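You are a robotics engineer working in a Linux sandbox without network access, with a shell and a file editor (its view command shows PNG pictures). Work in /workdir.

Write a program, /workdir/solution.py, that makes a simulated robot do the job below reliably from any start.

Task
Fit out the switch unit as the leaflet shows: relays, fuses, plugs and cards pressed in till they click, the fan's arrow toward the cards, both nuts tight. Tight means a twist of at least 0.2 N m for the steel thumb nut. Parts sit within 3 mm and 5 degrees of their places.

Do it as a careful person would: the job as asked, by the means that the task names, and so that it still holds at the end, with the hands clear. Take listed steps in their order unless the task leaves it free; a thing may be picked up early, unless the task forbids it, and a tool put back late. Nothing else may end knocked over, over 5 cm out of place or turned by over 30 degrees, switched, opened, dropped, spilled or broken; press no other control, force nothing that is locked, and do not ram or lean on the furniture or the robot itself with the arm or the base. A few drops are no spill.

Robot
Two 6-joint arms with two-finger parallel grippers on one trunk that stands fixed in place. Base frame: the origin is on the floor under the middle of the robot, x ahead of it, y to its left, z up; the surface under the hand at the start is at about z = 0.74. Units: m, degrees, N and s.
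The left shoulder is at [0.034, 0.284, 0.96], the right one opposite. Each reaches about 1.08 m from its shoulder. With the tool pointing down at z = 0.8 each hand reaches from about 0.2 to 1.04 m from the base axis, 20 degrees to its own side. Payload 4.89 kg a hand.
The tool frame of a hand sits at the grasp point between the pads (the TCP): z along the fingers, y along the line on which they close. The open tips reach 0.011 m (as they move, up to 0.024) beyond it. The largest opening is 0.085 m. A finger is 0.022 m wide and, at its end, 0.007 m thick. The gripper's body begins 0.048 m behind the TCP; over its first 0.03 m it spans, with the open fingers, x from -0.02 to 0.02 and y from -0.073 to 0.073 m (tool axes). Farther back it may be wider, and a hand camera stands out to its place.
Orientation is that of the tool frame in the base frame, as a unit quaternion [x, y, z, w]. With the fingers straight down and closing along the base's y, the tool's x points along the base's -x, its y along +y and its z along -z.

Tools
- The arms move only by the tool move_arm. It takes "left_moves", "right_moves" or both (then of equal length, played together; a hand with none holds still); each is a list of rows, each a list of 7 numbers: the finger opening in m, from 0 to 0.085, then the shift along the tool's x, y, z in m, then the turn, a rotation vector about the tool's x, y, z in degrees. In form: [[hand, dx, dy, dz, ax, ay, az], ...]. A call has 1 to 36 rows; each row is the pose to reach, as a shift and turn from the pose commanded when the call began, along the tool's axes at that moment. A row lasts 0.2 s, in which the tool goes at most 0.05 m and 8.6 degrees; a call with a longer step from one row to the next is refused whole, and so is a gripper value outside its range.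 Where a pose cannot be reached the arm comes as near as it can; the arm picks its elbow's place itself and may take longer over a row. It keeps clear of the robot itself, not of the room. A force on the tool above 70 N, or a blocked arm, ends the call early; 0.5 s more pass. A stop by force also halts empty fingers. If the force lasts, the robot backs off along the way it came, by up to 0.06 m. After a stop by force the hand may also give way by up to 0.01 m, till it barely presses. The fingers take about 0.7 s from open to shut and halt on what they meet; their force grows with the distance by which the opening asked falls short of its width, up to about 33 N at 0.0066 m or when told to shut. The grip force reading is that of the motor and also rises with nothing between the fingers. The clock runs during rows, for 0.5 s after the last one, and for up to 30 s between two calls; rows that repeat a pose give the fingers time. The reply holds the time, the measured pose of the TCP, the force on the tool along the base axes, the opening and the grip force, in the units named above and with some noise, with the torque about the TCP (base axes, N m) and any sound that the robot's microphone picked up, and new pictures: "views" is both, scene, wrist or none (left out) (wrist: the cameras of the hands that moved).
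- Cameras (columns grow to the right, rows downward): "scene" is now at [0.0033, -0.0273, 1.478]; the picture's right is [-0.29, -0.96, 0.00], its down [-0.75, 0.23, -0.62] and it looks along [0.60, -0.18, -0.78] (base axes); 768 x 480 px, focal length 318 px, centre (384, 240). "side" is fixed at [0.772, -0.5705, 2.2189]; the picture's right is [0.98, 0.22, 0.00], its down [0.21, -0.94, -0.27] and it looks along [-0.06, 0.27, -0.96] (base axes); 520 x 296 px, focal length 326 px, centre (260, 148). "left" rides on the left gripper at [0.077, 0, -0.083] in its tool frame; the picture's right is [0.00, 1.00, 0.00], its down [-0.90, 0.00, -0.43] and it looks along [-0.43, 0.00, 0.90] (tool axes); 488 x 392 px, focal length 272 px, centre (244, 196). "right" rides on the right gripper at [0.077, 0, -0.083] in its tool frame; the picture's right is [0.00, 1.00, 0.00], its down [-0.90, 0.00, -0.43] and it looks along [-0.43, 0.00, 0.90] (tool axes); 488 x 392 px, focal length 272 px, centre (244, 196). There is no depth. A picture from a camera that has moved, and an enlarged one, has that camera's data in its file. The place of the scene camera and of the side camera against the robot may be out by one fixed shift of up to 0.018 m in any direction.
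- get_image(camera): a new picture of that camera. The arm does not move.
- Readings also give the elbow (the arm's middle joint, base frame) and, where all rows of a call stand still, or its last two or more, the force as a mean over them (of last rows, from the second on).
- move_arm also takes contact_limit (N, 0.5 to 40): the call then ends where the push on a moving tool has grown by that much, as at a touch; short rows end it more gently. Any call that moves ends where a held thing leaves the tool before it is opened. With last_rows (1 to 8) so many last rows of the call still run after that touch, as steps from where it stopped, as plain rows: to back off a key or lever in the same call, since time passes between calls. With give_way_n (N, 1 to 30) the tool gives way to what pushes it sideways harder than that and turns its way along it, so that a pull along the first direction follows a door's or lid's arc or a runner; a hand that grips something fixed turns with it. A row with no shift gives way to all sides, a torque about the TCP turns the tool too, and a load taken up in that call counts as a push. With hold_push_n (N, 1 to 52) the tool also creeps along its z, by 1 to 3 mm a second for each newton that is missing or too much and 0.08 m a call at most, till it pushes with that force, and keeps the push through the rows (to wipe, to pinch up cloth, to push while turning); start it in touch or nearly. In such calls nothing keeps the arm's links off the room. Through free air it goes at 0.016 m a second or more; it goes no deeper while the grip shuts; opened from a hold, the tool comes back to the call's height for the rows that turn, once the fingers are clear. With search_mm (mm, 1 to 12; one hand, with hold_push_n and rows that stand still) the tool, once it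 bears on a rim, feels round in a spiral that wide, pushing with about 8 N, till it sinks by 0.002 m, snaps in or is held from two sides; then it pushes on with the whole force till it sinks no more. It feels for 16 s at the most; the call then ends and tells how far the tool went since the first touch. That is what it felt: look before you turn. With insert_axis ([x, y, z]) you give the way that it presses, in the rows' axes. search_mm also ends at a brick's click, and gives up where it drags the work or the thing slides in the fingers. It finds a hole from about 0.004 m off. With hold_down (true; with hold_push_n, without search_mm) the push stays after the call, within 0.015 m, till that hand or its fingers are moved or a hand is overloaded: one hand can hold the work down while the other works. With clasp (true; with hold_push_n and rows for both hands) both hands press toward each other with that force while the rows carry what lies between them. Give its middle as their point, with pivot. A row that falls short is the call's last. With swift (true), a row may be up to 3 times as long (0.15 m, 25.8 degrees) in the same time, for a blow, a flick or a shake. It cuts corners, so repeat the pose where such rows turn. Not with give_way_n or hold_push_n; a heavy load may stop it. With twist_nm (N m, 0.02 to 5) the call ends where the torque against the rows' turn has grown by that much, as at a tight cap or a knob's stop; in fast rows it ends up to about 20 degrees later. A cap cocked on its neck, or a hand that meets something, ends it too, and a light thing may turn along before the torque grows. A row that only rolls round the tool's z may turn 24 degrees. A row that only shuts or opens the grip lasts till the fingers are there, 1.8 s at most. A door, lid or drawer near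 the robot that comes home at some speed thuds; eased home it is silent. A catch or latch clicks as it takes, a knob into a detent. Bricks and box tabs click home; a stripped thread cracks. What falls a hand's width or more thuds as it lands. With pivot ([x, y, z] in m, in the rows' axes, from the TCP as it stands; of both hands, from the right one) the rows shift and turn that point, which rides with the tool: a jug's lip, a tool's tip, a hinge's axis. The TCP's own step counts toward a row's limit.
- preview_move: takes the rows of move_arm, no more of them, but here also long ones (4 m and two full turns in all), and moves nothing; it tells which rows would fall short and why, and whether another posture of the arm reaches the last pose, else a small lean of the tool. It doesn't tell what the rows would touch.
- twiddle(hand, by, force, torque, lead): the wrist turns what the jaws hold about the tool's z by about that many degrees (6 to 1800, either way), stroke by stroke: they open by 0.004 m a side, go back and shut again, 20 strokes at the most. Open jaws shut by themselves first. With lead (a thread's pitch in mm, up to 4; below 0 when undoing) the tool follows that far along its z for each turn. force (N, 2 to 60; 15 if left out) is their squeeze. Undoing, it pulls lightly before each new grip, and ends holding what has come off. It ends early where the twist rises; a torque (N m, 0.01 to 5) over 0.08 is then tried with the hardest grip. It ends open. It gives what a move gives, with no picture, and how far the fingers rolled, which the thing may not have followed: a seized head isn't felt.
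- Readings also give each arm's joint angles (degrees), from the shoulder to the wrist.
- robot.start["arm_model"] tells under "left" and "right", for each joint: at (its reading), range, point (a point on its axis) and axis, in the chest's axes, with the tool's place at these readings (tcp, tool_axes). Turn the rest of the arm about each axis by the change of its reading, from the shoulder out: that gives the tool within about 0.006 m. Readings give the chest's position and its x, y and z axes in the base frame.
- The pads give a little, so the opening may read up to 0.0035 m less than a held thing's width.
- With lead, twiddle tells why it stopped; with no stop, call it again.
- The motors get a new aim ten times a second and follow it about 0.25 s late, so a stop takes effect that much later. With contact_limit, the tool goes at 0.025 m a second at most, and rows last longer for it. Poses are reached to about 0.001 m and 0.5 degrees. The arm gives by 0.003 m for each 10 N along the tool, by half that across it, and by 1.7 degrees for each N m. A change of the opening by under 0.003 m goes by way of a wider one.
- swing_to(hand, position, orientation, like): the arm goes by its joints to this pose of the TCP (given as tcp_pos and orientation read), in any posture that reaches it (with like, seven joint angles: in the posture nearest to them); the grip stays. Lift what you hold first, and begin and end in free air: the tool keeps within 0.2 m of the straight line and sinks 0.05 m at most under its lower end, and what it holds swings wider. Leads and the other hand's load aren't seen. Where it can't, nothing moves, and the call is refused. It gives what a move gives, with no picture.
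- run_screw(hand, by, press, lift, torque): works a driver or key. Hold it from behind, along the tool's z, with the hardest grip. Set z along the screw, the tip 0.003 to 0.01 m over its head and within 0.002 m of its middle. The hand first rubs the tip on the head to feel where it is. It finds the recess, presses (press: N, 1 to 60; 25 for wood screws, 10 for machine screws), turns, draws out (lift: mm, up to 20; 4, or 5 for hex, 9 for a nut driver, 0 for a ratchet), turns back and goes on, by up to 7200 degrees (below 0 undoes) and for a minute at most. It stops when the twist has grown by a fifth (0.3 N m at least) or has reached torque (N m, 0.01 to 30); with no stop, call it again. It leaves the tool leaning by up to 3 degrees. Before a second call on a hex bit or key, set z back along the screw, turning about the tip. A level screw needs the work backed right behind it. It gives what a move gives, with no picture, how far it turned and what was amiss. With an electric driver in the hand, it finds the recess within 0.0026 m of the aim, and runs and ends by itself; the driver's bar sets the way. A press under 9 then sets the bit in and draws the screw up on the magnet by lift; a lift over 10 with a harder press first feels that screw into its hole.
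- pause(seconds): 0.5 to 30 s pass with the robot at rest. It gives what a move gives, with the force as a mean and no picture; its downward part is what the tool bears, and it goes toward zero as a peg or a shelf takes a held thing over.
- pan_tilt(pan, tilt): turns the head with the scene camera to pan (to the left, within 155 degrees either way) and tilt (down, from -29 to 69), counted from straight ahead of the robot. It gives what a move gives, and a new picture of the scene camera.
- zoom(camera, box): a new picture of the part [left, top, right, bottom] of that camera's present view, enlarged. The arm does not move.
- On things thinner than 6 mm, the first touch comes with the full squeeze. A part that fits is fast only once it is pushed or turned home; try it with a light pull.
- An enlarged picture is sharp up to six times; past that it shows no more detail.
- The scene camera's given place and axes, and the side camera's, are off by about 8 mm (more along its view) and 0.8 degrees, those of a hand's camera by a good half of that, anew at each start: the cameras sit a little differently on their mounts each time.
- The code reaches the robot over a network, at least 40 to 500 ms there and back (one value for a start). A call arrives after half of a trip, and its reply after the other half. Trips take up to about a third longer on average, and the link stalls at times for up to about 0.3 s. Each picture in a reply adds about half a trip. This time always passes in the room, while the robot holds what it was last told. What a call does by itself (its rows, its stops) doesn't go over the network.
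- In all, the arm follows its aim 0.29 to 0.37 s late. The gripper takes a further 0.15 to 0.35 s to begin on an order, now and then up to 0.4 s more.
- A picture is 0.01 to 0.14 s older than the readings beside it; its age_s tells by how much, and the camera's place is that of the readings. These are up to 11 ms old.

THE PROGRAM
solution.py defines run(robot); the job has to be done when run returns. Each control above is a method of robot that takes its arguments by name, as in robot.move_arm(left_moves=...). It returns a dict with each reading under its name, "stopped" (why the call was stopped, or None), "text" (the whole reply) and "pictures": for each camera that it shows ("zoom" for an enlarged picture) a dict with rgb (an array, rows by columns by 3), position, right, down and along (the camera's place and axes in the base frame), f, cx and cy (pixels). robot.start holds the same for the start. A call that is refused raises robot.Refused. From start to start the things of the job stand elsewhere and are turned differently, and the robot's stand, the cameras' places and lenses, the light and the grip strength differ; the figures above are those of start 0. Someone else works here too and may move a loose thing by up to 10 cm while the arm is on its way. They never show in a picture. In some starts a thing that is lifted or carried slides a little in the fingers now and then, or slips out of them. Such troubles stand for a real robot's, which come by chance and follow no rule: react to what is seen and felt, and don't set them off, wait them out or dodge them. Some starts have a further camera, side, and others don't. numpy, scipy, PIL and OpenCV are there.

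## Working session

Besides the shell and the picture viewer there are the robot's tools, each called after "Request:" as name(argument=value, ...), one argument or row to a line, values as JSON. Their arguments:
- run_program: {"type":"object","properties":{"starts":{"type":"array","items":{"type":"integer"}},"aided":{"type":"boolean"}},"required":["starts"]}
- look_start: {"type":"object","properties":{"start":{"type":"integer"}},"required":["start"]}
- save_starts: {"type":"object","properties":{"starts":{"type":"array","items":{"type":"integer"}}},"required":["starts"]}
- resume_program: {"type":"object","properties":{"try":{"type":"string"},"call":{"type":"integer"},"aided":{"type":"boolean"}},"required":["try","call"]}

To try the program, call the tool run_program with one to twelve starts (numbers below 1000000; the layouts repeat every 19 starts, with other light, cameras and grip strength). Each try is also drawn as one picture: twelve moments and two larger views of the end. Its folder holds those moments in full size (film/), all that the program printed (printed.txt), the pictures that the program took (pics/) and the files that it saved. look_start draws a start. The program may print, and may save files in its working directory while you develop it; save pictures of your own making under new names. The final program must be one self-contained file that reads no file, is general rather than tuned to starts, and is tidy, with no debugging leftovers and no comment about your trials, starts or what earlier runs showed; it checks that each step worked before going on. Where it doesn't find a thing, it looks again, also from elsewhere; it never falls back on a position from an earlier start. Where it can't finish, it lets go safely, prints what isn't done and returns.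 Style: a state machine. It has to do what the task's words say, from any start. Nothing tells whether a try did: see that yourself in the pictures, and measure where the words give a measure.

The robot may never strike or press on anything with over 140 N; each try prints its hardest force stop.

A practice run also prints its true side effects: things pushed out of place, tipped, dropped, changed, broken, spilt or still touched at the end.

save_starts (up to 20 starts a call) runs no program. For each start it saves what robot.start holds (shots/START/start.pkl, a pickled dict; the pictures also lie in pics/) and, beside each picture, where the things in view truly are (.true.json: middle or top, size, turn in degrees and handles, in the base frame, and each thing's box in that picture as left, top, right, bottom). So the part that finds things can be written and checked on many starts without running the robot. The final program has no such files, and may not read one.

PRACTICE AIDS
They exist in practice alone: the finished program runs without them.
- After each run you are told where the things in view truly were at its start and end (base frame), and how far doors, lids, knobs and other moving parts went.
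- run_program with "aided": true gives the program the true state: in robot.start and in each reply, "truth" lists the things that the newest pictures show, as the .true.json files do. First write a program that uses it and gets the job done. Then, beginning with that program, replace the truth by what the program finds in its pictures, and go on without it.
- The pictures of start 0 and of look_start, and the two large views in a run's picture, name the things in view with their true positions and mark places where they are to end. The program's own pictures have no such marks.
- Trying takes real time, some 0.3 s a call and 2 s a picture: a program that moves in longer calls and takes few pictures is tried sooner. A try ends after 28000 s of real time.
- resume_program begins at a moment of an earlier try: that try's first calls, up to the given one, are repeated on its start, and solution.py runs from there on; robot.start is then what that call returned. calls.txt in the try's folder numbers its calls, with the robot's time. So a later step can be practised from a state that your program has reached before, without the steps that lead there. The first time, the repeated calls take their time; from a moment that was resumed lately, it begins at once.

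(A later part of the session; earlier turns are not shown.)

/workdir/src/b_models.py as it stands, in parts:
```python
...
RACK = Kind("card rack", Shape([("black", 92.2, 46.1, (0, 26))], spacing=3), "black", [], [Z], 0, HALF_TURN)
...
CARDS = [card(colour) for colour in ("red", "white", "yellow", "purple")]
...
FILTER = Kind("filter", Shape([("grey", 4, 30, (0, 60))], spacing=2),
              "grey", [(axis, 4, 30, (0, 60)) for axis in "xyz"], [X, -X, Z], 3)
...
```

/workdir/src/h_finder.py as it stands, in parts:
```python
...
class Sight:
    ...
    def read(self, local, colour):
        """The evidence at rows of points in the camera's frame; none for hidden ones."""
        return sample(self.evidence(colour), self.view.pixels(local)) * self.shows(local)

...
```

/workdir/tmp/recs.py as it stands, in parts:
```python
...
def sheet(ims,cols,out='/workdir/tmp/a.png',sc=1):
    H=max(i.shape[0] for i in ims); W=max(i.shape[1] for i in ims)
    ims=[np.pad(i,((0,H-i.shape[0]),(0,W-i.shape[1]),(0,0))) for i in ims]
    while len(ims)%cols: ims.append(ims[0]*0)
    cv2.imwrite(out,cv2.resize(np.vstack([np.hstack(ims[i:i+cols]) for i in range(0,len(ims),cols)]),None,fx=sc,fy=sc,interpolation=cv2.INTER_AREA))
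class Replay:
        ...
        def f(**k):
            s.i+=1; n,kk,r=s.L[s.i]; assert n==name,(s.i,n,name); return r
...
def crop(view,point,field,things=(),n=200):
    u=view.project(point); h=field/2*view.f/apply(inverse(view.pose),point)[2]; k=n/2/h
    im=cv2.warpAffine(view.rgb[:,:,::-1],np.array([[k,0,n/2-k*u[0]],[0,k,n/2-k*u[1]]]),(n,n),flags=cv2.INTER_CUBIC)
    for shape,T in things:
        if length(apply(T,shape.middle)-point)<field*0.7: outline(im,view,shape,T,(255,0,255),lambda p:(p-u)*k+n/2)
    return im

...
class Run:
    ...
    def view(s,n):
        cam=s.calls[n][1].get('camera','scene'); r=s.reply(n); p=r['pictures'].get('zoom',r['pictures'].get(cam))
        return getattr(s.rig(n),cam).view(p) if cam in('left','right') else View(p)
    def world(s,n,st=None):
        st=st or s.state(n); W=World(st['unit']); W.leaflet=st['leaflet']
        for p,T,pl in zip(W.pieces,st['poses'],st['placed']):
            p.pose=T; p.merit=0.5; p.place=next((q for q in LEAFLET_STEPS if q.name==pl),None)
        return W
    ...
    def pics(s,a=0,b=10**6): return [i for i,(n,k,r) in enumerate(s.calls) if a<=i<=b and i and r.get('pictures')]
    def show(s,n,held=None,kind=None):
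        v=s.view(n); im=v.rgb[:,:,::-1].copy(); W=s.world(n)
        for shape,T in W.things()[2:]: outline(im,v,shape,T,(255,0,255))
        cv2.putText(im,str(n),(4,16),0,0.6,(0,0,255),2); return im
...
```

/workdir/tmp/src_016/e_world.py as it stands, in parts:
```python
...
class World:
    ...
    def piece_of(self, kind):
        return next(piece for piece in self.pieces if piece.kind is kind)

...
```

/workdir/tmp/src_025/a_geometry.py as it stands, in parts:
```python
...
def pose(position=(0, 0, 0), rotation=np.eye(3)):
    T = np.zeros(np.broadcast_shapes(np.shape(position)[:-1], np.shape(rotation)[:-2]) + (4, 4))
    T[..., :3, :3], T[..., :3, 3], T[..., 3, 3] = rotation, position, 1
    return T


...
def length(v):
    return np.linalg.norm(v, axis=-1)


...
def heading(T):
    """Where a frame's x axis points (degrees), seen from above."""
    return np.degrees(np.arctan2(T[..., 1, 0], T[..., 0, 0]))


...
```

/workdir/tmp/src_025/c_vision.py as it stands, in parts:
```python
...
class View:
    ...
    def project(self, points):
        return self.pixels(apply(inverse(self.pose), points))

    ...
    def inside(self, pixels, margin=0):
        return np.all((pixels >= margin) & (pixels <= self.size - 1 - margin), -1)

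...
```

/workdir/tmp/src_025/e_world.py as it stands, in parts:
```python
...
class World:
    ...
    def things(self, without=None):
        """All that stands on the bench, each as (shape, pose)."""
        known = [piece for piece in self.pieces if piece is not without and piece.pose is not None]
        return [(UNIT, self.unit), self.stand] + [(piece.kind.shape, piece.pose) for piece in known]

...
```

```bash
cd /workdir; cp -r src tmp/src_026; grep -n "filter" runs/026_start102/log.txt | head -8; awk '/INSPECT filter/{f=1} f' runs/026_start102/log.txt | cut -c1-200 | head -60; cat src/k_hands.py
```

```text
216:[498] INSPECT filter filter t=1052.9 cpu=115 mem=361
217:[502]   seen filter p0.61 q0.54 off 24 at [293.6 175.5 13.0] 
218:[502]   plan filter None
219:[502] DRAG filter filter t=1061.1 cpu=117 mem=361
220:[502] SETBACK the filter is out of the fingers' reach
221:[502] RECOVER filter filter t=1061.1 cpu=126 mem=361
225:[511] INSPECT filter filter t=1083.9 cpu=127 mem=361
226:[515]   seen filter p0.54 q0.70 off 8 at [292.3 176.7  7.1] 
[498] INSPECT filter filter t=1052.9 cpu=115 mem=361
[502]   seen filter p0.61 q0.54 off 24 at [293.6 175.5 13.0] 
[502]   plan filter None
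[502] DRAG filter filter t=1061.1 cpu=117 mem=361
[502] SETBACK the filter is out of the fingers' reach
[502] RECOVER filter filter t=1061.1 cpu=126 mem=361
[511]   shown kit tray 0 0.0
[511]   shown fan 0 0.0
[511]   shown nut 0 0.0
[511] INSPECT filter filter t=1083.9 cpu=127 mem=361
[515]   seen filter p0.54 q0.70 off 8 at [292.3 176.7  7.1] 
[515]   plan filter None
[515] DRAG filter filter t=1091.7 cpu=128 mem=361
[515] SETBACK the filter is out of the fingers' reach
[515] RECOVER filter filter t=1091.7 cpu=136 mem=361
[524]   shown kit tray 0 0.0
[524]   shown filter 0 0.0
[524]   shown fan 0 0.0
[524]   shown nut 0 0.0
[524]   shown nut 0 0.0
[524] INSPECT filter filter t=1110.5 cpu=136 mem=361
[528]   seen filter p0.61 q0.58 off 19 at [285.4 176.7 11.4] 
[528]   plan filter None
[528] DRAG filter filter t=1117.5 cpu=137 mem=361
[528] SETBACK the filter is out of the fingers' reach
[528] RECOVER filter filter t=1117.5 cpu=147 mem=361
[537]   shown kit tray 0 0.0
[537]   shown fan 0 0.0
[537] INSPECT filter filter t=1138.9 cpu=147 mem=361
[541]   seen filter p0.72 q0.56 off 0 at [283.4 177.0  4.0] 
[541]   plan filter None
[541] DRAG filter filter t=1144.3 cpu=149 mem=361
[541] SETBACK the filter is out of the fingers' reach
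[541] RECOVER filter filter t=1144.3 cpu=157 mem=361
[550]   shown kit tray 0 0.0
[550]   shown filter 0 0.0
[550]   shown fan 0 0.0
[550]   shown nut 0 0.0
[550] INSPECT filter filter t=1166.3 cpu=158 mem=361
[554]   seen filter p0.48 q0.69 off 14 at [276.9 176.6  8.5] 
[554]   plan filter None
[554] DRAG filter filter t=1173.1 cpu=159 mem=361
[554] SETBACK the filter is out of the fingers' reach
[554] RECOVER filter filter t=1173.1 cpu=168 mem=361
[563]   shown kit tray 0 0.0
[563]   shown filter 0 0.0
[563]   shown fan 0 0.0
[563]   shown nut 0 0.0
[563] INSPECT filter filter t=1194.8 cpu=169 mem=361
[567]   seen filter p0.66 q0.61 off 15 at [290.0 177.0  9.1] 
[567]   plan filter None
[567] DRAG filter filter t=1200.2 cpu=170 mem=361
[567] SETBACK the filter is out of the fingers' reach
[567] RECOVER filter filter t=1200.2 cpu=178 mem=361
[576]   shown kit tray 0 0.0
[576]   shown filter 0 0.0
[576]   shown fan 0 0.0
[576]   shown nut 0 0.0
[576] INSPECT filter filter t=1220.4 cpu=179 mem=361
[580]   seen filter p0.59 q0.56 off 23 at [290.7 175.7 12.7] 


# ---------------------------------------------------------------- handling a part

NUT_TORQUE = 0.3
NUT_PITCH = 1.0
# Where to try a card at its guides, in mm across it and along it.
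PECKS = ((0, 0), (0, -1.2), (0, 1.2), (0, 0), (0, -2.4), (0, 2.4), (2.2, 0), (-2.2, 0))


def back_out(arm, distance):
    """Draw the hand out from among things, as far as it can reach."""
    way = way_out(arm.pose)
    while distance > 0.02 and arm.reserve(pose(way * distance) @ arm.pose) < -0.008:
        distance -= 0.01
    return arm.move(pose(way * distance) @ arm.pose, step=0.02)


class Hold:
    """A piece on its way in one hand, following a plan. `held` is its pose in the tool frame, `grasped` the first such."""

    def __init__(self, pilot, plan):
        self.pilot, self.world, self.plan = pilot, pilot.world, plan
        self.arm, self.piece, self.kind, self.held = plan.arm, plan.piece, plan.piece.kind, plan.held
        self.grasped, self.seat, self.trust, self.latched = None, None, 1.0, False

    @property
    def pose(self):
        return self.arm.pose @ self.held

    @property
    def firm(self):
        return -0.004 < self.arm.width - self.plan.width < 0.008

    @property
    def over_seat(self):
        return self.seat is not None and length((self.pose - self.seat)[:2, 3]) < 3 * MM

    def remains(self):
        """Is the piece still between the fingers, by whichever faces?"""
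        if not self.firm:
            self.arm.set_fingers(0)
            self.plan = self.plan._replace(width=max(self.arm.width, 6 * MM))
        return self.firm

    def check(self, reply):
        if not self.firm or "left the tool" in str(reply["stopped"]):
            raise Setback(f"the {self.kind.name} has slipped out")

    def picture(self, T):
        return self.arm.picture(apply(T, self.kind.shape.middle), 2.2 * self.kind.shape.radius + 0.02)

    def take(self, views):
        """Make sure from above that the piece is still where the views showed it, then grip and lift it."""
        arm, piece, shape, tool = self.arm, self.piece, self.kind.shape, self.plan.tool
        self.pilot.travel(arm, pose(way_out(tool) * HOVER) @ tool, self.plan.opening)
        view = self.picture(piece.pose)
        seen, quality = fit_pose(shape, [view], piece.pose, (3, 3, 0.01, 0.01, 0.01, 4), (0.004, 0.002, 1.2 * MM),
                                 self.world.things(piece))
        moved = length(apply(seen, shape.middle) - apply(piece.pose, shape.middle))
        purity = purity_at(self.kind, piece.pose, [Sight(view, self.world, piece)])
        log("hover", piece, seen, quality, purity)
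        if moved > 3 * MM or quality + max(purity, -0.1) < 0.25:
            raise Setback(f"the {self.kind.name} is not where it was")
        better = sharpen(Match(self.kind, piece.pose), [*views, view], self.world, piece).pose
        tool = better @ inverse(piece.pose) @ tool
        arm.settle(pose(way_out(tool) * HOVER) @ tool, MM, 1)
        self.reach_down(tool)
        self.close()
        piece.pose, piece.held = None, True
        self.check(back_out(arm, HOVER))

    def reach_down(self, tool):
        """Bring the open fingers round the piece. Upright ones go right down to a thin piece's foot, not to ride over it."""
        arm, low = self.arm, headroom(tool, self.plan.width) - self.world.level
        target = shift(z=-low * (low < 4 * MM and lean(tool) < 25 and self.plan.rest is not None)) @ tool
        if (arm.feel(pose(way_out(tool) * 0.012) @ tool, 4)["stopped"]
                or arm.feel(target, 3, 0.003)["stopped"] and arm.pose[2, 3] > tool[2, 3] + 2 * MM):
            raise Setback("the fingers have met something")
        miss = inverse(arm.pose) @ tool
        self.held = shift(miss[0, 3], 0, miss[2, 3]) @ turn(Y, rotation_vector(miss)[1]) @ self.held

    def close(self):
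        """Shut the fingers, and tell from their opening which faces they hold."""
        self.arm.set_fingers(0)
        axis = np.abs(self.held[1, :3]).argmax()
        lo, hi = min((box for normal, *box in self.kind.faces if normal == axis),
                     key=lambda box: abs(box[1][axis] - box[0][axis] - self.arm.width))
        self.grasped = self.held = shift(y=-apply(self.held, (lo + hi) / 2)[1]) @ self.held
        self.plan = self.plan._replace(width=hi[axis] - lo[axis])
        log("gripped", self)
        if not self.firm:
            raise Setback(f"the fingers have missed the {self.kind.name}")

    def measure(self):
        """See how the piece lies between the pads."""
        view = self.picture(self.pose)
        held, quality = held_pose(self.kind, view, self.world, self.grasped, self.held, self.plan.width, self.trust)
        log("measure", self, held, quality)
        if quality < 0.08:
            raise Setback(f"the {self.kind.name} can't be made out in the hand")
        self.held = held

    def carry(self, T):
        try:
            self.pilot.travel(self.arm, T @ inverse(self.held), load=(self.kind.shape, self.held))
        finally:
            self.check(self.arm.rig.reading)

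    def line_up(self, T):
        """Bring the piece exactly to a pose in free air."""
        self.carry(shift(z=0.012) @ T)
        self.measure()
        self.check(self.arm.move(T @ inverse(self.held)))
        self.arm.settle(T @ inverse(self.held), 0.4 * MM, 3)

    def lower(self, T, limit, step):
        """Sink the piece straight to the height of a pose, or till it meets the limit (N). Returns the height left."""
        self.check(self.arm.feel(shift(z=T[2, 3] - self.pose[2, 3]) @ self.arm.pose, limit, step))
        return self.pose[2, 3] - T[2, 3]

    def peck(self, mouth):
        """Try a card lightly at its guides till it sinks in; a spiral search would swing it between the pads."""
        endwise = abs(self.held[1, 1]) > 0.7
        for x, y in PECKS:
            self.check(self.arm.move(mouth @ shift(x * MM, y * MM, 2.5 * MM) @ inverse(self.held)))
            left = np.inf
            for limit in (4, 10, 10, 10) if endwise else (2, 4, 5, 5):
                before, left = left, self.lower(shift(z=-8 * MM) @ mouth, limit, 0.4 * MM)
                log("pecked", self, mouth)
                if left < 2 * MM:
                    return True
                if left > before - 0.5 * MM:
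                    break
        return False

    def enter(self, place, seat):
        """Lower the piece into the mouth of its place, with a push or a search if it bears on the rim."""
        inside = 0.8 * place.depth if place.clicks else HOME
        left = self.lower(shift(z=-2 * MM) @ seat, 6, 0.003) - 2 * MM
        log("lowered", self, seat)
        if left > inside and place.clicks:
            left = self.lower(shift(z=-2 * MM) @ seat, 13, 1.2 * MM) - 2 * MM
            log("pushed", self, seat)
        for _ in range(0 if self.kind in CARDS else 2):
            if left > inside:
                self.check(self.arm.search(10, 3))
                log("searched", self, seat)
                left = self.lower(shift(z=-2 * MM) @ seat, 6, 0.003) - 2 * MM
        return left < max(inside, 4 * MM)

    def insert(self, place, seat):
        """Set the piece in its place and press it down. False if it stays out."""
        clicks = self.arm.rig.clicks
        self.line_up(shift(z=place.depth + 5 * MM) @ seat)
        log("lined up", self, seat)
        if (self.kind in CARDS and not self.peck(shift(z=place.depth) @ seat)) or not self.enter(place, seat):
            return False
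        self.lower(shift(z=-0.012) @ seat, 26 if place.clicks else 10, 1.2 * MM)
        log("pressed", self, seat)
        self.check(self.arm.relax())
        log("relaxed", self, seat)
        offset = self.pose[:3, 3] - seat[:3, 3]
        near = length(offset[:2]) < 3 * MM and -3 * MM < offset[2] < 6 * MM
        self.latched = self.arm.rig.clicks > clicks or (place.clicks and near and offset[2] < HOME and self.is_fast())
        return self.latched or near

    def is_fast(self):
        """Does the piece stay down under a light pull?"""
        arm, before = self.arm, self.arm.pose
        stopped = arm.feel(shift(z=4 * MM) @ before, 4, 0.7 * MM)["stopped"]
        log("pulled", self, before @ self.held)
        return bool(stopped) and self.firm and arm.pose[2, 3] < before[2, 3] + 2 * MM

    def start_nut(self, place, seat):
        """Set the nut on its stud and turn it till a light pull shows that the thread has caught."""
        arm, stud = self.arm, shift(z=place.depth) @ seat
        tool = arm.with_roll(stud[:3, 3], -Z, 160.0)
        tool = pose(stud[:3, 3] - apply(tool, self.held[:3, 3])) @ tool
        self.line_up(shift(z=4 * MM) @ tool @ self.held)
        log("lined up", self, seat)
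        self.lower(shift(z=-5 * MM) @ stud, 2, 1.5 * MM)
        log("lowered", self, seat)
        self.check(arm.play([arm.pose] * 5, hold_push_n=3))
        for _ in range(2):
            self.check(arm.spin(160, self.held[:3, 3], 3))
            log("spun", self, seat)
        self.check(arm.relax())
        self.latched = self.is_fast()
        return self.latched

    def set_down(self, spot):
        self.carry(shift(z=0.025) @ spot)
        self.lower(shift(z=-0.012) @ spot, 2.5, 0.003)
        self.release(self.plan.width + 0.014)
        back_out(self.arm, HOVER)

    def release(self, opening):
        self.piece.pose, self.piece.held = self.pose, False
        self.arm.set_fingers(opening)


def tighten(pilot, arm, seat):
    """Run down a nut that is on its thread, with the fingertips just over the bar. True once it takes the torque."""
    tool = arm.with_roll(seat[:3, 3] + Z * (5 * MM + tip_reach(0.026)), -Z, 0.0)
    pilot.travel(arm, shift(z=0.03) @ tool, 0.04)
    for _ in range(8):
        tool = arm.with_roll(tool[:3, 3], -Z, arm.roll(arm.pose))
        if arm.feel(tool, 4)["stopped"]:
            return False
        arm.settle(tool)
        reply = arm.rig.call("twiddle", hand=arm.name, by=900, force=15, torque=NUT_TORQUE, lead=NUT_PITCH)
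        arm.opening = arm.width
        log("twiddled", arm, reply)
        if reply["stopped"]:
            return "torque asked for" in reply["stopped"]
    return False


def press(pilot, arm, tool, force):
    """Press on a part with shut fingertips, which touch it at this pose of the tool."""
    pilot.travel(arm, shift(z=0.02) @ tool, 0.0)
    arm.settle(shift(z=0.02) @ tool)
    arm.feel(shift(z=-0.003) @ tool, 3, 0.003)
    log("touched", arm, tool)
    arm.feel(shift(z=-0.02) @ arm.pose, force, 1.2 * MM)
    log("tip pressed", arm, tool)
    back_out(arm, 0.04)


def drag(pilot, arm, tool, way):
    """Rest the shut fingertips on a loose part, which they touch at this pose of the tool, and draw it along."""
    pilot.travel(arm, pose(way_out(tool) * 0.03) @ tool, 0.0)
    arm.feel(pose(way_out(tool) * 0.008) @ tool, 3)
    arm.feel(shift(z=-0.006) @ tool, 3, 0.002)
    arm.move(shift(z=-MM) @ arm.pose)
    log("touched", arm, tool)
    arm.feel(pose(way) @ arm.pose, 12)
    log("touched", arm, tool)
    back_out(arm, HOVER)
```

View /workdir/runs/026_start102/film.png

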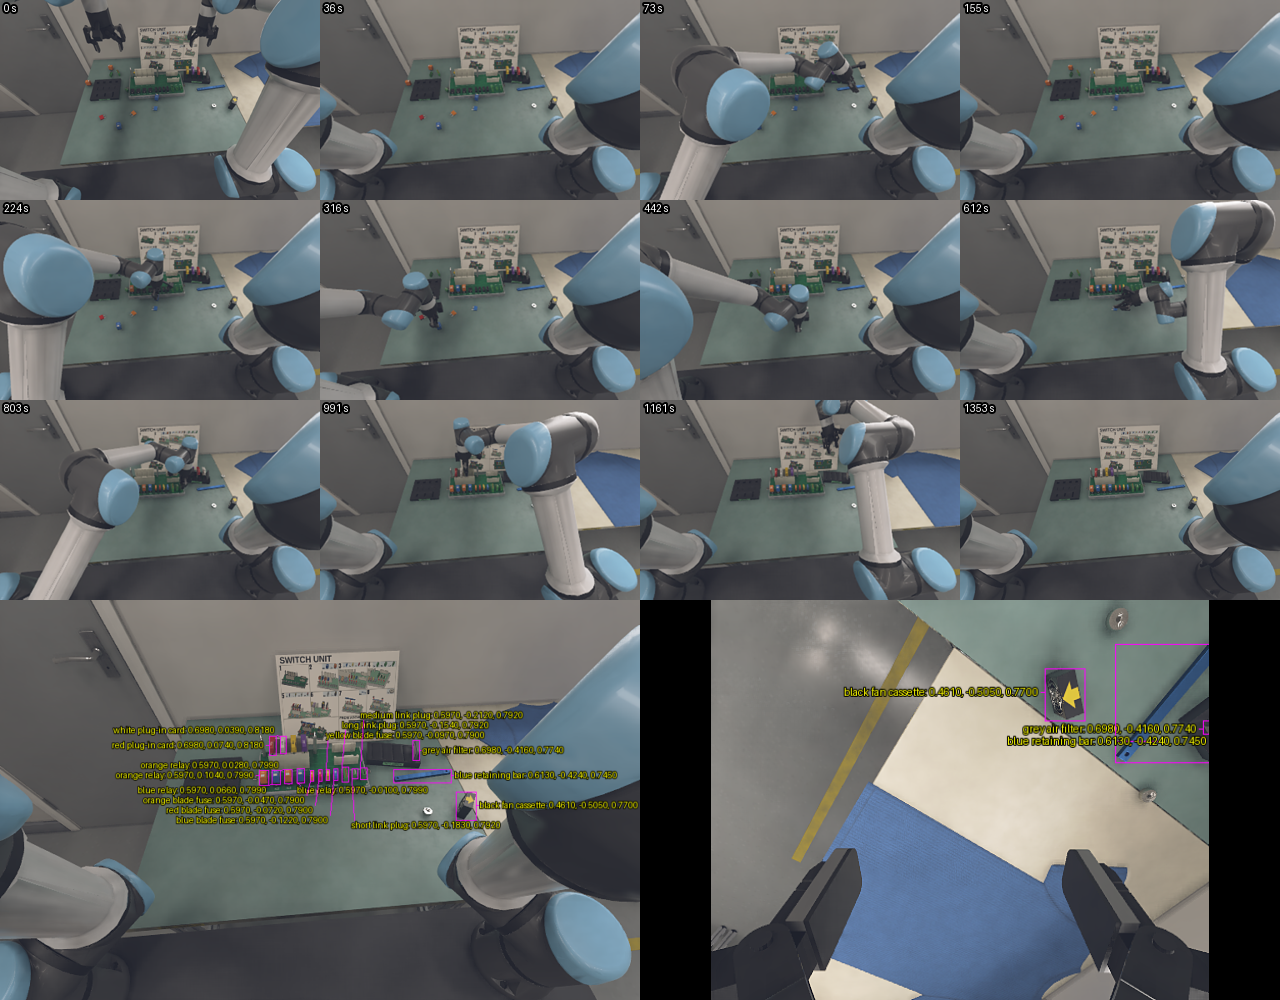

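```bash
cd /workdir; head -30 runs/026_start102/log.txt | cut -c1-180; cat src/i_scout.py; sed -n 300,460p src/h_finder.py
```

```text
[22] SURVEY None None t=49.8 cpu=12 mem=145
[61] unit [654.7 -50.9 770.9] -89.97 missing []
[61] INSPECT relay K1 orange relay t=121.6 cpu=60 mem=361
[66]     found orange [-326.9 198.4  28.4] orange relay p0.86 q0.69
[66]   seen orange relay p0.86 q0.69 off 0 at [-327.1 199.2  28.4] 
[66]   plan orange relay 0.5 left lean 0 w 21+16 skew 0 
[68]   hover q0.61 p0.88 d[-0.1 0.9 -0.0]
[72]   gripped w 21.4 F[-1.2, 0.5, 0.4] held-plan [0.3 0.0 0.3]
[74]   measure q0.60 [ 0.4 -0.2 0.1][ 0.1 -0.3 -0.1] now 
[76]   measure q0.62 [ 0.0 0.0 -0.1][-0.0 0.9 0.0] now 
[80]   lined up [ 0.6 -0.5 13.7][ 0.2 -0.3 0.0] F[-0.6, 0.0, -0.7] w 21.4 t=190.8
[81]   lowered [0.4 0.3 5.4][ 0.2 -0.2 0.0] F[0.9, 0.4, -2.4] w 21.4 t=192.7
[82]   ! move_arm heard: snap
[82]   pressed [ 0.3 0.3 -0.3][-0.0 -0.1 0.0] F[-3.1, 2.6, 25.2] w 21.4 t=196.7
[83]   relaxed [ 0.3 0.4 -0.3][ 0.1 -0.2 0.0] F[0.2, 0.7, 8.8] w 21.4 t=198.2
[88]   standing n2 [ 0.4 -0.2 -0.6] a0.5 q0.69 
[88] INSPECT relay K2 blue relay t=204.5 cpu=64 mem=361
[92]   seen blue relay p0.76 q0.55 off 0 at [ -3.1 -112.8  28.4] 
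[92]   plan blue relay 2.5 left lean 0 w 28+9 skew 0 
[94]   hover q0.71 p0.91 d[ 0.1 -0.3 -0.0]
[98]   gripped w 28.2 F[0.0, -0.2, 0.8] held-plan [ 0.9 0.0 -1.0]
[100]   measure q0.60 [-0.0 -0.1 0.4][-0.4 -0.0 0.1] now 
[102]   measure q0.55 [-0.0 0.1 -0.1][ 0.1 -0.1 -0.0] now 
[106]   lined up [ 0.7 0.8 13.9][0.1 0.3 0.2] F[0.1, -0.2, -0.7] w 28.2 t=241.6
[107]   lowered [ 0.8 -0.1 6.6][0.1 0.3 0.2] F[-0.1, 0.3, -0.6] w 28.2 t=243.6
[108]   ! move_arm heard: snap
[108]   pressed [ 0.5 0.4 -0.4][-0.3 0.0 0.0] F[0.1, -0.6, -0.5] w 28.2 t=248.1
[109]   relaxed [ 0.4 0.3 -0.4][-0.3 0.3 0.0] F[-0.2, 2.7, 0.6] w 28.2 t=249.5
[114]   standing n2 [ 0.2 -0.6 -0.7] a0.3 q0.53 
[114] INSPECT relay K3 orange relay t=256.2 cpu=69 mem=361


# ---------------------------------------------------------------- looking at the bench

class Scout:
    """Looks over the bench with the hand cameras and keeps the world up to date."""

    def __init__(self, pilot):
        self.pilot, self.world = pilot, pilot.world

    def sweep(self, distance, views=(), near=None, radius=np.inf):
        """Yield views till they and the given ones show each bit of the bench, within a radius of a point, twice."""
        world = self.world
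        cells = plan_grid(world.bench @ shift(z=0.012), (BENCH_X[0], 0.62), BENCH_Y, 0.03).reshape(-1, 3)
        cells = cells[world.on_bench(cells)]
        if near is not None:
            cells = cells[length((cells - near)[:, :2]) < radius]
        cells[Obstacles([(UNIT, world.unit)]).nearest(cells) == 0, 2] += BOARD_HEIGHT
        need = np.where(apply(inverse(world.bench), cells)[:, 0] < 0.5, 2.0, 1.0)
        close = length(cells[:, None] - cells) < 0.4 * distance

        def covered(view):
            return (view.inside(view.project(cells), 15) & view.unhidden(cells, world.things())
                    & (length(cells - view.pose[:3, 3]) < 1.55 * distance))

        def loss(arm, tools, cameras):
            local = apply(inverse(cameras), cells[need > 0])
            across, down = np.moveaxis(local[..., :2] / local[..., 2:], -1, 0)
            seen = (np.abs(across) < 0.8) & (down > -0.65) & (down < 0.15) & (length(local) < 1.55 * distance)
            gain = seen @ need[need > 0]
            return -6 * gain / max(gain.max(), 1)

        need = (need - sum(covered(view) for view in views)).clip(0)
        while (close @ need).max() > 0.25 * close.sum(1).max():
            wanted = close @ need
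            here = self.pilot.active.pose[:3, 3] if self.pilot.active else cells.mean(0)
            target = np.argmax((wanted > 0.25 * close.sum(1).max()) * (wanted / wanted.max() - 3 * length(cells - here) + 9))
            try:
                view = self.pilot.look(cells[target], distance, loss).picture()
            except Setback:
                need[close[target]] = 0
                continue
            need = (need - np.maximum(covered(view), 0.5 * close[target])).clip(0)
            yield view

    def close_up(self, point, radius, without=None, unlike=()):
        """An enlarged, slanting view of what is round a point, from another side than the views that it is to be unlike."""
        ways = [unit_vector(view.pose[:3, 3] - point) for view in unlike]

        def cost(arm, tools, cameras):
            return 8 * sum(ramp(angle_of(-cameras[:, :3, 2] @ way), 40, 15) for way in ways) + 2 * ramp(lean(cameras), 22, 0)

        return self.pilot.look(point, 0.14 + radius, cost, without=without).picture(point, 2.4 * radius + 0.03)

    def close_ups(self, point, radius, without=None):
        first = self.close_up(point, radius, without)
        return [first, self.close_up(point, radius, without, [first])]

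    def take_in(self, views):
        """Find the missing pieces in the views, with a closer look at what is left unexplained."""
        for pieces, point in discover(self.world, views):
            radii = [piece.kind.shape.radius for piece in pieces if piece.missing]
            if radii:
                with contextlib.suppress(Setback):
                    discover(self.world, views + self.close_ups(point, max(radii) + 0.015))
                if any(piece.missing for piece in pieces):
                    self.world.decoys[pieces[0].kind.colour].append(point)

    def refresh(self, distance, near=None, radius=np.inf):
        """Look the bench over again, or a part of it, and take in what has changed."""
        views = list(self.sweep(distance, near=near, radius=radius))
        forget_absent(self.world, views)
        self.take_in(views)

    def check_rack(self, piece):
        """Look closely at the rack, and for the piece in its slots."""
        world, rack = self.world, self.world.rack
        views = self.close_ups(rack.middle, RACK.shape.radius, rack)
        believed, piece.pose = piece.pose, None
        match = identify(world, RACK.colour, rack.middle, views, rack)
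        log("inspect", rack, match)
        if match.kind is RACK and merit(match):
            rack.pose = match.pose
        read_rack(world, views, [piece])
        if piece.missing:
            piece.pose = believed

    def inspect(self, piece):
        """Settle from two close-ups what lies where the piece was seen, and just how. Returns them if it is the piece."""
        world, kind = self.world, piece.kind
        if kind is FILTER and world.at_rack(piece):
            self.check_rack(piece)
        point, views = piece.heart, self.close_ups(piece.middle, kind.shape.radius, piece)
        match = standing_filter(piece.pose, views, world, piece) if kind is FILTER and world.at_rack(piece) else Match()
        if match.quality < 0.45:
            match = identify(world, kind.colour, point, views, piece)
        if not merit(match) and match.purity * match.quality > 0.07:
            views = [*views, self.close_up(piece.middle, kind.shape.radius, piece, views)]
            match = identify(world, kind.colour, point, views, piece)
        log("inspect", piece, match)
        if not merit(match):
            world.decoys[kind.colour].append(point)
            piece.lose(point)
            return None
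        owner = piece if match.kind is kind else min(
            (other for other in world.pieces if other.kind is match.kind and other.place is None), key=lambda p: p.merit)
        piece.pose, piece.merit, piece.last_seen = owner.pose, 0.0, point
        owner.pose, owner.merit = match.pose, 1.0
        return views if owner is piece else None

    def standing(self, piece):
        """How far a fitted piece stands above its seat, and how far it is tipped; both infinite if it isn't in its place."""
        shape, things = piece.kind.shape, self.world.things(piece)
        views = [self.pilot.active.picture(piece.middle, 2.2 * shape.radius + 0.02)]
        starts = [shift(z=up * MM) for up in (0, 3, 7)] + [pose(way * 4 * MM) for way in (X, -X, Y, -Y)]
        while True:
            views.append(self.close_up(piece.middle, shape.radius, piece, views))
            T, quality = max((fit_pose(shape, views, start @ piece.pose, (0.5, 0.5, 2, 2, 2, 1.5), (3 * MM, 1.5 * MM, MM), things)
                              for start in starts), key=lambda result: result[1])
            offset, tipped = apply(T, shape.middle) - piece.middle, gap_between(T, piece.pose)[1]
            there = quality > 0.25 and length(offset[:2]) < 2.5 * MM and tipped < 12
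            log("standing", piece, offset, T, quality, views)
            if there and -2 * HOME < offset[2] < HOME and tipped < STRAIGHT or len(views) == 3:
                return (offset[2], tipped) if there else (np.inf, np.inf)

def merit(match):
    """Above zero for a match that can be believed, about 0.5 for a clear one."""
    return match.purity * match.quality if match.purity > 0.35 and match.quality > 0.28 else 0.0


def locate_rack(world, views):
    """Find the rack under the cards that stand in it."""
    racked = [piece.pose for piece in world.parts if piece.kind in CARDS and piece.loose and piece.pose[2, 2] > 0.99]
    seen = best_views(views, racked[0][:3, 3] + Z * 0.03, 0.09, world.things()) if racked else []
    if not seen:
        return
    starts = np.array([shift(*T[:2, 3], world.level) @ turn(Z, heading(T)) @ shift(-x * MM)
                       for T in racked for x in RACK_SLOT_X])
    misses = length(apply(starts, np.outer(RACK_SLOT_X, X * MM))[:, :, None] - [T[:3, 3] for T in racked]).min(1).max(1)
    sights = [Sight(view, world) for view in seen]
    fits = [fit_pose(RACK.shape, seen, T, (1, 1, 0.01, 0.01, 0.01, 2), (4 * MM, 2 * MM), world.things())
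            for T in starts[misses < misses.min() + 0.006]]
    world.rack.pose = max(fits, key=lambda result: result[1] + 0.5 * purity_at(RACK, result[0], sights))[0]


def standing_filter(slot, views, world, without=None):
    """In the rack the filter can't be told by its colour: find it along a slot by its edges."""
    fits = [fit_pose(FILTER.shape, views, slot @ shift(y=y * MM), (2, 3, 0.2, 0.01, 1, 2), (3 * MM, 1.5 * MM, 1.2 * MM),
                     world.things(without), slot) for y in (-8, -4, 0, 4, 8)]
    T, quality = max(fits, key=lambda result: result[1])
    return Match(FILTER, T, 1.0, 0.5, quality)


def read_rack(world, views, pieces):
    """Look in the rack's free slots for the cards and the filter, if they are missing or seem to lie about the rack."""
    slots = np.array([world.rack.pose @ shift(x * MM, 0, RACK_FLOOR * MM) for x in RACK_SLOT_X])
    doubtful = [piece for piece in pieces if piece.kind in (*CARDS, FILTER) and (piece.missing or (
        length(piece.middle - world.rack.middle) < 0.16 and length(slots[:, :3, 3] - piece.pose[:3, 3]).min() > 0.012))]
    earlier = [Match(piece.kind, piece.pose, 1.0, piece.merit * 0.6, 1.0) for piece in doubtful]
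    for piece in doubtful:
        piece.pose = None
    for piece, best in zip(doubtful, earlier):
        others = [other.pose[:3, 3] for other in world.parts if other.pose is not None] + [np.zeros(3)]
        for slot in slots:
            seen = best_views(views, apply(slot, Z * 0.07), 0.03, world.things())
            if seen and length(others - slot[:3, 3]).min() > 0.015:
                sights = [Sight(view, world) for view in seen]
                match = standing_filter(slot, seen, world) if piece.kind is FILTER else sharpest(
                    climb(piece.kind, sights, slot @ RACK.twins, 2 * MM, FLAT, world.level), sights, world)
                log('slot', slot[:3, 3], match, [], len(seen))
                best = match if merit(match) > best.purity * best.quality else best
        piece.pose, piece.merit = best.pose, best.purity * best.quality


def discover(world, views):
    """Account for the patches of colour in the views with missing pieces; a clearer match ousts a doubtful one.

    Returns the patches that are left over, each as (the pieces that it might be, its middle).
    """
    leads, sought, rack_read = [], [piece for piece in world.parts if piece.missing], False
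    for kinds in SEARCH_ORDER:
        if RACK in kinds and world.rack.missing:
            locate_rack(world, views)
        if kinds[0] not in CARDS and not world.rack.missing and not rack_read:
            read_rack(world, views, sought)
            rack_read = True
        wanted, tried = [piece for piece in world.pieces if piece.missing and piece.kind in kinds], [np.zeros(3)]
        unexplained, rings = [], nut_spots(world, views) if wanted and NUT in kinds else []
        while any(piece.missing or piece.merit < 0.2 for piece in wanted) and len(tried) < 10:
            found = rings + spots(world, [Sight(view, world) for view in views], [piece.kind for piece in wanted])
            fresh = [point for point in found if length(tried + world.decoys[kinds[0].colour] - point).min() > 0.012]
            if not fresh:
                break
            tried.append(fresh[0])
            match = identify(world, kinds[0].colour, fresh[0], views)
            if not merit(match) and all(length(point - fresh[0]) > 0.05 for point in unexplained):
                unexplained.append(fresh[0])
            for piece in sorted((p for p in wanted if p.kind is match.kind), key=lambda p: p.loose * p.merit)[:1]:
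                if merit(match) > piece.loose * piece.merit:
                    piece.pose, piece.merit = match.pose, merit(match)
        leads += [(wanted, point) for point in unexplained[:2]]
    return leads


def purity_at(kind, T, sights):
    """From -1 to 1: how clearly the colours in the sights speak against the part at this pose, or for it."""
    net, total = sum((sight.weigh(kind, T[None])[:, 0] for sight in sights), np.zeros(2))
    return net / (total + 30)


def shown(world, piece, views):
    """False if the views speak against the piece being where it is thought to be."""
    seen = best_views(views, piece.heart, 0.5 * piece.kind.shape.radius, world.things(piece))
    purity = purity_at(piece.kind, piece.pose, [Sight(view, world, piece) for view in seen])
    log("  shown", piece.kind.name, len(seen), round(purity, 2))
    return purity > -0.1


def forget_absent(world, views):
    """Count as missing the loose pieces that the views don't show where they were."""
    for piece in [piece for piece in world.pieces if piece.loose]:
        racked = piece.kind is FILTER and piece.pose[2, 2] > 0.99
        if world.rack.missing if racked else not shown(world, piece, views):
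            piece.lose(piece.heart)


# ---------------------------------------------------------------- finding a part between the pads

def slides_near(count, spread):
    """Random slides in the plane of the pads, spread by so many mm across, degrees, and mm along."""
    steps = RANDOM.normal(size=(count, 3)) * (RANDOM.random((count, 3)) < 0.7) * spread
    return pose(steps * (MM, 0, MM)) @ turn(Y, steps[:, 1])


def likely_slides(kind, sight, edges, pads, expected, down):
    """The few unlike slides that best bring a held part's edges and colours onto those in the view."""
    view, rest = sight.view, inverse(pads) @ expected
    slides = pose(np.outer(np.arange(0, 34, 1.5), down * MM))[:, None] @ [np.eye(4), *slides_near(89, (3, 8, 3))]
    points, tangents = (rows[edges.index].astype(np.float32) for rows in kind.shape.edges)
    area = sight.weigh(kind, expected[None])[1, 0] + 30
    for blur, count, spread in ((1.2, 16, 1.5), (0.6, 6, 0.6), (0.4, 4, 0)):
        slides = slides.reshape(-1, 4, 4)
        relative = (inverse(view.pose) @ pads @ slides @ rest).astype(np.float32)
        along = view.alignment(view.edge_field(blur * MM * view.f / 0.13), apply(relative, points),
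                               tangents @ relative[:, :3, :3].swapaxes(1, 2))
        scores = (np.average(along, 1, edges.weights) + 0.25 * sight.weigh(kind, pads @ slides @ rest)[0] / area
                  - 0.002 * gap_between(slides, np.eye(4))[1])
        chosen = []
        for i in np.argsort(-scores)[:400]:
            distance, angle = gap_between(slides[chosen], slides[i])
            if len(chosen) < count and not np.any((distance < 2 * MM) & (angle < 4)):
                chosen.append(i)
        slides = slides[chosen, None] @ [np.eye(4), *slides_near(40, np.multiply((1, 2, 1), spread))]
    return slides[:, 0]


def held_pose(kind, view, world, grasped, latest, width, trust):
    """A held part's pose in the tool frame, and the share of its edges that were found.

    It can only have slid or turned in the plane of the pads, and most likely slides down. `trust`
    (0 to 1) is how firmly it is taken to be where it was grasped, or else where it was seen latest.
    """
    shape, things, sight = kind.shape, world.things(), Sight(view, world)
    pads, beliefs = view.tool @ shift(z=tip_reach(width) - 0.008), view.tool @ np.array([grasped, latest])
    down = unit_vector(-pads[2, :3] * (1, 0, 1))
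    edges = Edges(view, shape, beliefs[1], MM, things)
    if len(edges.index) < 5:
        return latest, 0.0
    fits = [fit_pose(shape, [view], T, (0.7, 0.3, 0.4, 0.3, 1.2, 0.3), (2.5 * MM, 1.2 * MM), things, view.tool) for T in beliefs]
    fits += [fit_pose(shape, [view], pads @ slide @ inverse(pads) @ beliefs[1], (1, 0.3, 1, 0.3, 2, 0.3), (1.5 * MM, MM),
                      things, view.tool) for slide in likely_slides(kind, sight, edges, pads, beliefs[1], down)]
    area = sight.weigh(kind, beliefs[1:])[1, 0] + 30

    def score(result):
        T = result[0]
        slides = inverse(pads) @ T @ inverse(beliefs) @ pads
        doubt = (0.05 + (2 * length(slides[:, :3, 3]) + 30 * length(np.cross(slides[:, :3, 3], down))).min()
                 + 0.016 * gap_between(T, beliefs[0])[1])
        return (Edges(view, shape, T, MM, things).support() / edges.weights.sum()
                + 0.1 * sight.weigh(kind, T[None])[0, 0] / area - trust * doubt * (result is not fits[0]))

    T, quality = max(fits, key=score)
    log("held", fits[0], T, quality, fits, score)
    return inverse(view.tool) @ T, quality
```

```bash
cd /workdir; cat tmp/recs.py; cat tmp/w5.py; cat src/e_world.py
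```

```text
import pickle,glob,sys,os
for _f in sorted(glob.glob('/workdir/src/[a-z]_*.py')): exec(open(_f).read())
class _R:
    def __init__(s,start): s.start=start
def load(run):
    d=f'/workdir/runs/{run}'
    if not os.path.isdir(d): d=glob.glob(d+'*')[0]
    L=pickle.load(open(d+'/rec.pkl','rb'))
    for n,k,r in L:
        for p in r.get('pictures',{}).values(): p['rgb']=cv2.imdecode(p['rgb'],1)
    return L
def view_of(L,i,E=None,cal=None):
    rig=Rig(_R(L[0][2]))
    for n,k,r in L[:i+1]:
        if 'left_tcp_pos' in r: rig.reading=r
    n,k,r=L[i]; cam=k.get('camera','scene'); p=r['pictures'].get('zoom',r['pictures'].get(cam))
    if cam in('left','right'):
        a=getattr(rig,cam)
        if E is not None: a.camera_error=E
        if cal is not None: a.camera_error,a.gains=cal[cam]
        return a.view(p)
    return View(p)
def draw(view,shape,T,things=(),im=None):
    im=view.rgb[:,:,::-1].copy() if im is None else im; e=Edges(view,shape,T,0.001,things)
    if len(e.index):
        m,w=e.pull(np.zeros(len(e.index)),0.0003)
        for p,ww in zip(e.start,w): cv2.circle(im,tuple(np.round(p*16).astype(int)),12,(0,255,0) if ww>0.5 else (255,0,255),-1,cv2.LINE_AA,4)
    return im
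def sheet(ims,cols,out='/workdir/tmp/a.png',sc=1):
    H=max(i.shape[0] for i in ims); W=max(i.shape[1] for i in ims)
    ims=[np.pad(i,((0,H-i.shape[0]),(0,W-i.shape[1]),(0,0))) for i in ims]
    while len(ims)%cols: ims.append(ims[0]*0)
    cv2.imwrite(out,cv2.resize(np.vstack([np.hstack(ims[i:i+cols]) for i in range(0,len(ims),cols)]),None,fx=sc,fy=sc,interpolation=cv2.INTER_AREA))
class Replay:
    Refused=type('Refused',(Exception,),{})
    def __init__(s,L): s.L=L; s.start=L[0][2]; s.i=0
    def __getattr__(s,name):
        def f(**k):
            s.i+=1; n,kk,r=s.L[s.i]; assert n==name,(s.i,n,name); return r
        return f
def survey_of(run):
    L=load(run); C=pickle.load(open(glob.glob(f'/workdir/runs/{run}/cal.pkl')[0],'rb'))
    idx=[i for i,(n,k,r) in enumerate(L) if n=='get_image' and k['camera']!='scene']
    idx=[i for i in idx if L[i+1 if i+1<len(L) else i-1][0]!='get_image']
    return L,C,[view_of(L,i,cal=C['cal']) for i in idx]
def truth_of(L):
    T={}
    for n,k,r in L:
        tr=r.get('truth') or []
        if isinstance(tr,dict): tr=[t for v in tr.values() for t in (v['things'] if isinstance(v,dict) else v)]
        for t in tr: T[(t['name'],tuple(np.round(t['centre'],2)))]=t
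    return list(T.values())
def outline(im,view,shape,T,col,f=lambda u:u):
    for c in shape.corners:
        if apply(inverse(view.pose)@T,c)[:,2].min()<0.02: continue
        u=f(view.project(apply(T,c)))
        for i in range(8):
            for b in (1,2,4):
                if not i&b: cv2.line(im,tuple((u[i]*16).astype(int)),tuple((u[i|b]*16).astype(int)),col,1,cv2.LINE_AA,4)
def crop(view,point,field,things=(),n=200):
    u=view.project(point); h=field/2*view.f/apply(inverse(view.pose),point)[2]; k=n/2/h
    im=cv2.warpAffine(view.rgb[:,:,::-1],np.array([[k,0,n/2-k*u[0]],[0,k,n/2-k*u[1]]]),(n,n),flags=cv2.INTER_CUBIC)
    for shape,T in things:
        if length(apply(T,shape.middle)-point)<field*0.7: outline(im,view,shape,T,(255,0,255),lambda p:(p-u)*k+n/2)
    return im

def world_of(L,C):
    head=[view_of(L,i) for i,(n,k,r) in enumerate(L[:6]) if n=='get_image' and k['camera']=='scene'][0]
    U=find_board(head,0.7702); U2,q=fit_pose(UNIT,[head],U,(15,15,15,0.7,0.7,1),(0.008,0.005,0.003))
    head.pose=C['unit']@inverse(U2)@head.pose; W=World(C['unit']); locate_leaflet(W,head); return W
def error_of(kind,T,truth):
    c=apply(T,kind.shape.middle); t=min(truth,key=lambda t:length(c-t['centre'])); e=(c-t['centre'])*1000
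    if length(e)>25: return None
    tilt=angle_of(T[2,2]); dy=wrap((heading(T)-t['yaw'])*(2 if kind is FILTER else len(kind.twins[:2])))/len(kind.twins[:2])
    return t['name'],e,tilt-t['tilt'],dy if t['tilt']<5 else 0,t['tilt']
def log(*a): pass

# ---- new format
class Run:
    def __init__(s,run):
        d=f'/workdir/runs/{run}'; s.calls=[]; s.logs=[]
        with open(d+'/rec.pks','rb') as f:
            while True:
                try: e=pickle.load(f)
                except (EOFError,pickle.UnpicklingError): break
                (s.logs if e[0]=='log' else s.calls).append(e)
        s.start=s.reply(0)
    def reply(s,n):
        r=dict(s.calls[n][2]); r['pictures']={c:{**p,'rgb':cv2.imdecode(p['rgb'],1)} for c,p in r.get('pictures',{}).items()}; return r
    def state(s,n): return [e[2] for e in s.logs if e[2]['n']<=n][-1]
    def rig(s,n):
        rig=Rig(_R(s.start))
        for _,k,r in s.calls[:n+1]:
            if 'left_tcp_pos' in r: rig.reading=r
        st=[e[2] for e in s.logs if e[2]['n']<=max(n,30)][-1]
        for a in rig.arms: a.camera_error,a.gains=st['cal'][a.name]
        return rig
    def view(s,n):
        cam=s.calls[n][1].get('camera','scene'); r=s.reply(n); p=r['pictures'].get('zoom',r['pictures'].get(cam))
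        return getattr(s.rig(n),cam).view(p) if cam in('left','right') else View(p)
    def world(s,n,st=None):
        st=st or s.state(n); W=World(st['unit']); W.leaflet=st['leaflet']
        for p,T,pl in zip(W.pieces,st['poses'],st['placed']):
            p.pose=T; p.merit=0.5; p.place=next((q for q in LEAFLET_STEPS if q.name==pl),None)
        return W
    def truth(s,n):
        return [r['truth'] for _,k,r in s.calls[:n+1] if r.get('truth')][-1]
    def pics(s,a=0,b=10**6): return [i for i,(n,k,r) in enumerate(s.calls) if a<=i<=b and i and r.get('pictures')]
    def show(s,n,held=None,kind=None):
        v=s.view(n); im=v.rgb[:,:,::-1].copy(); W=s.world(n)
        for shape,T in W.things()[2:]: outline(im,v,shape,T,(255,0,255))
        cv2.putText(im,str(n),(4,16),0,0.6,(0,0,255),2); return im
World.piece_of=lambda self,kind: next(piece for piece in self.pieces if piece.kind is kind)
exec(open('/workdir/tmp/recs.py').read())
def inhand(R,n):
    st=[e[2] for e in R.logs if e[1]=='measure' and e[2]['n']==n][0]
    v=R.view(n); W=R.world(0,st); k=W.pieces[st['piece']].kind
    im=draw(v,k.shape,v.tool@st['held'],W.things()); cv2.putText(im,str(n),(4,16),0,0.6,(0,0,255),2); return im
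if __name__=='__main__':
  ims=[]
  for a in sys.argv[1:]:
    run,ns=a.split(':'); R=Run(run)
    for n in map(int,ns.split(',')):
        try: ims.append(inhand(R,n))
        except IndexError: ims.append(R.show(n))
  sheet(ims,3)


# ---------------------------------------------------------------- what is known of the bench

class Piece:
    """One part: its pose (None while it is missing or in a hand) and the place it has been fitted in."""

    def __init__(self, kind):
        self.kind, self.pose, self.merit, self.place, self.held = kind, None, 0.0, None, False
        self.last_seen = None

    @property
    def heart(self):
        return apply(self.pose, self.kind.heart)

    @property
    def middle(self):
        return apply(self.pose, self.kind.shape.middle)

    def lose(self, near):
        self.pose, self.merit, self.place, self.held, self.last_seen = None, 0.0, None, False, near

    @property
    def loose(self):
        return self.pose is not None and self.place is None

    @property
    def missing(self):
        return self.pose is None and not self.held


class World:
    def __init__(self, unit):
        self.unit = unit
        self.leaflet = shift(0.09, 0.135)
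        self.tray, self.rack = Piece(KIT_TRAY), Piece(RACK)
        self.parts = [Piece(step.kind) for step in LEAFLET_STEPS]
        self.pieces = [self.tray, self.rack, *self.parts]
        self.decoys = collections.defaultdict(list)

    @property
    def bench(self):
        return self.unit @ shift(z=-BOARD_HEIGHT)

    @property
    def level(self):
        return self.unit[2, 3] - BOARD_HEIGHT

    @property
    def stand(self):
        return LEAFLET, self.bench @ self.leaflet @ LEAFLET_LEAN

    def on_bench(self, points):
        """Which points are over the bench and not under the leaflet."""
        x, y, _ = np.moveaxis(apply(inverse(self.bench), points), -1, 0)
        across, behind, _ = np.moveaxis(apply(inverse(self.bench @ self.leaflet), points), -1, 0)
        under = (np.abs(across) < LEAFLET.hi[0, 0]) & (behind > 0)
        return (x > BENCH_X[0]) & (x < BENCH_X[1]) & (y > BENCH_Y[0]) & (y < BENCH_Y[1]) & ~under

    def at_rack(self, piece):
        """Is the piece in the rack, on it, or right beside it?"""
        foot = piece.middle * (1, 1, 0) + Z * self.level
        return self.rack.loose and Obstacles([(RACK.shape, self.rack.pose)]).nearest(foot) < 0.022

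    def things(self, without=None):
        """All that stands on the bench, each as (shape, pose)."""
        known = [piece for piece in self.pieces if piece is not without and piece.pose is not None]
        return [(UNIT, self.unit), self.stand] + [(piece.kind.shape, piece.pose) for piece in known]

    def obstacles(self, without=None, sunk=0.0):
        return Obstacles([(BENCH, shift(z=-sunk) @ self.bench), *self.things(without)])
```

```bash
cd /workdir; export OMP_NUM_THREADS=1 OPENBLAS_NUM_THREADS=1; sed -n 1,12p src/h_finder.py; cat > tmp/f1.py <<'E'
exec(open('/workdir/tmp/recs.py').read())
R=Run('026_start102')
prev=None
for e in R.logs:
    if e[1]!='state': continue
    st=e[2]; W=R.world(0,st); f=W.piece_of(FILTER)
    cur=None if f.pose is None else tuple(np.round(f.middle,3))
    if cur!=prev: print(st['n'],st['state'],cur, W.rack.pose is not None and np.round(W.rack.middle,3)); prev=cur
    if st['n']>520: break
st=[e[2] for e in R.logs if e[2].get('state')=='select'][0]
W=R.world(0,st); print([ (p.kind.name,np.round(p.middle,3).tolist()) for p in W.pieces if p.kind in (*CARDS,FILTER,RACK)], W.leaflet[:3,3], heading(W.leaflet), heading(W.rack.pose))
ims=[R.show(n) for n in R.pics(498,503)]
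idx=[i for i in R.pics(4,61) if R.calls[i][1].get('camera')!='scene']
vs=[R.view(i) for i in idx]
pt=np.array([0.698,-0.416,0.8])
for i,v in zip(idx,vs):
    if v.inside(v.project(pt[None]),10)[0] and length(v.pose[:3,3]-pt)<0.4 and len(ims)<9:
        c=crop(v,pt,0.25,W.things()[2:],392); cv2.putText(c,str(i),(4,16),0,0.6,(0,0,255),2); ims.append(c)
sheet(ims,3)
E
python3 tmp/f1.py
```

```text
# ---------------------------------------------------------------- finding the parts

LOOKALIKES = {"black": ("dull", "grey", "white", "board"), "grey": ("dull", "black", "white", "board", "green"),
              "white": ("dull", "grey")}
SEARCH_ORDER = ([CARDS[3]], [CARDS[2]], [CARDS[0]], [RACK, KIT_TRAY, FAN], PLUGS, [BAR, RELAYS[1], FUSES[3]],
                [RELAYS[0], FUSES[0]], [FUSES[1]], [FUSES[2]], [CARDS[1]], [FILTER], [NUT])
HEIGHTS = np.array([0.008, 0.022, 0.038, 0.06, 0.084])
CELL = 0.004
FLAT, UPRIGHT, FREE = np.array([(1, 1, 0, 0, 0, 1), (1, 1, 1, 0, 0, 1), (1, 1, 1, 1, 1, 1)])
RANDOM = np.random.default_rng(0)
61 select (np.float64(0.832), np.float64(-0.343), np.float64(0.745)) [ 0.712 -0.343  0.754]
502 choose_grip (np.float64(0.83), np.float64(-0.344), np.float64(0.754)) [ 0.712 -0.343  0.754]
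515 choose_grip (np.float64(0.832), np.float64(-0.343), np.float64(0.748)) [ 0.712 -0.343  0.754]
[('card rack', [0.712, -0.343, 0.754]), ('red card', [0.711, -0.344, 0.79]), ('white card', [0.705, -0.381, 0.79]), ('yellow card', [0.725, -0.272, 0.79]), ('purple card', [0.718, -0.308, 0.79]), ('filter', [0.832, -0.343, 0.745])] [0.11358274 0.15356295 0.        ] 0.24000000000000002 -100.54762248759083
```

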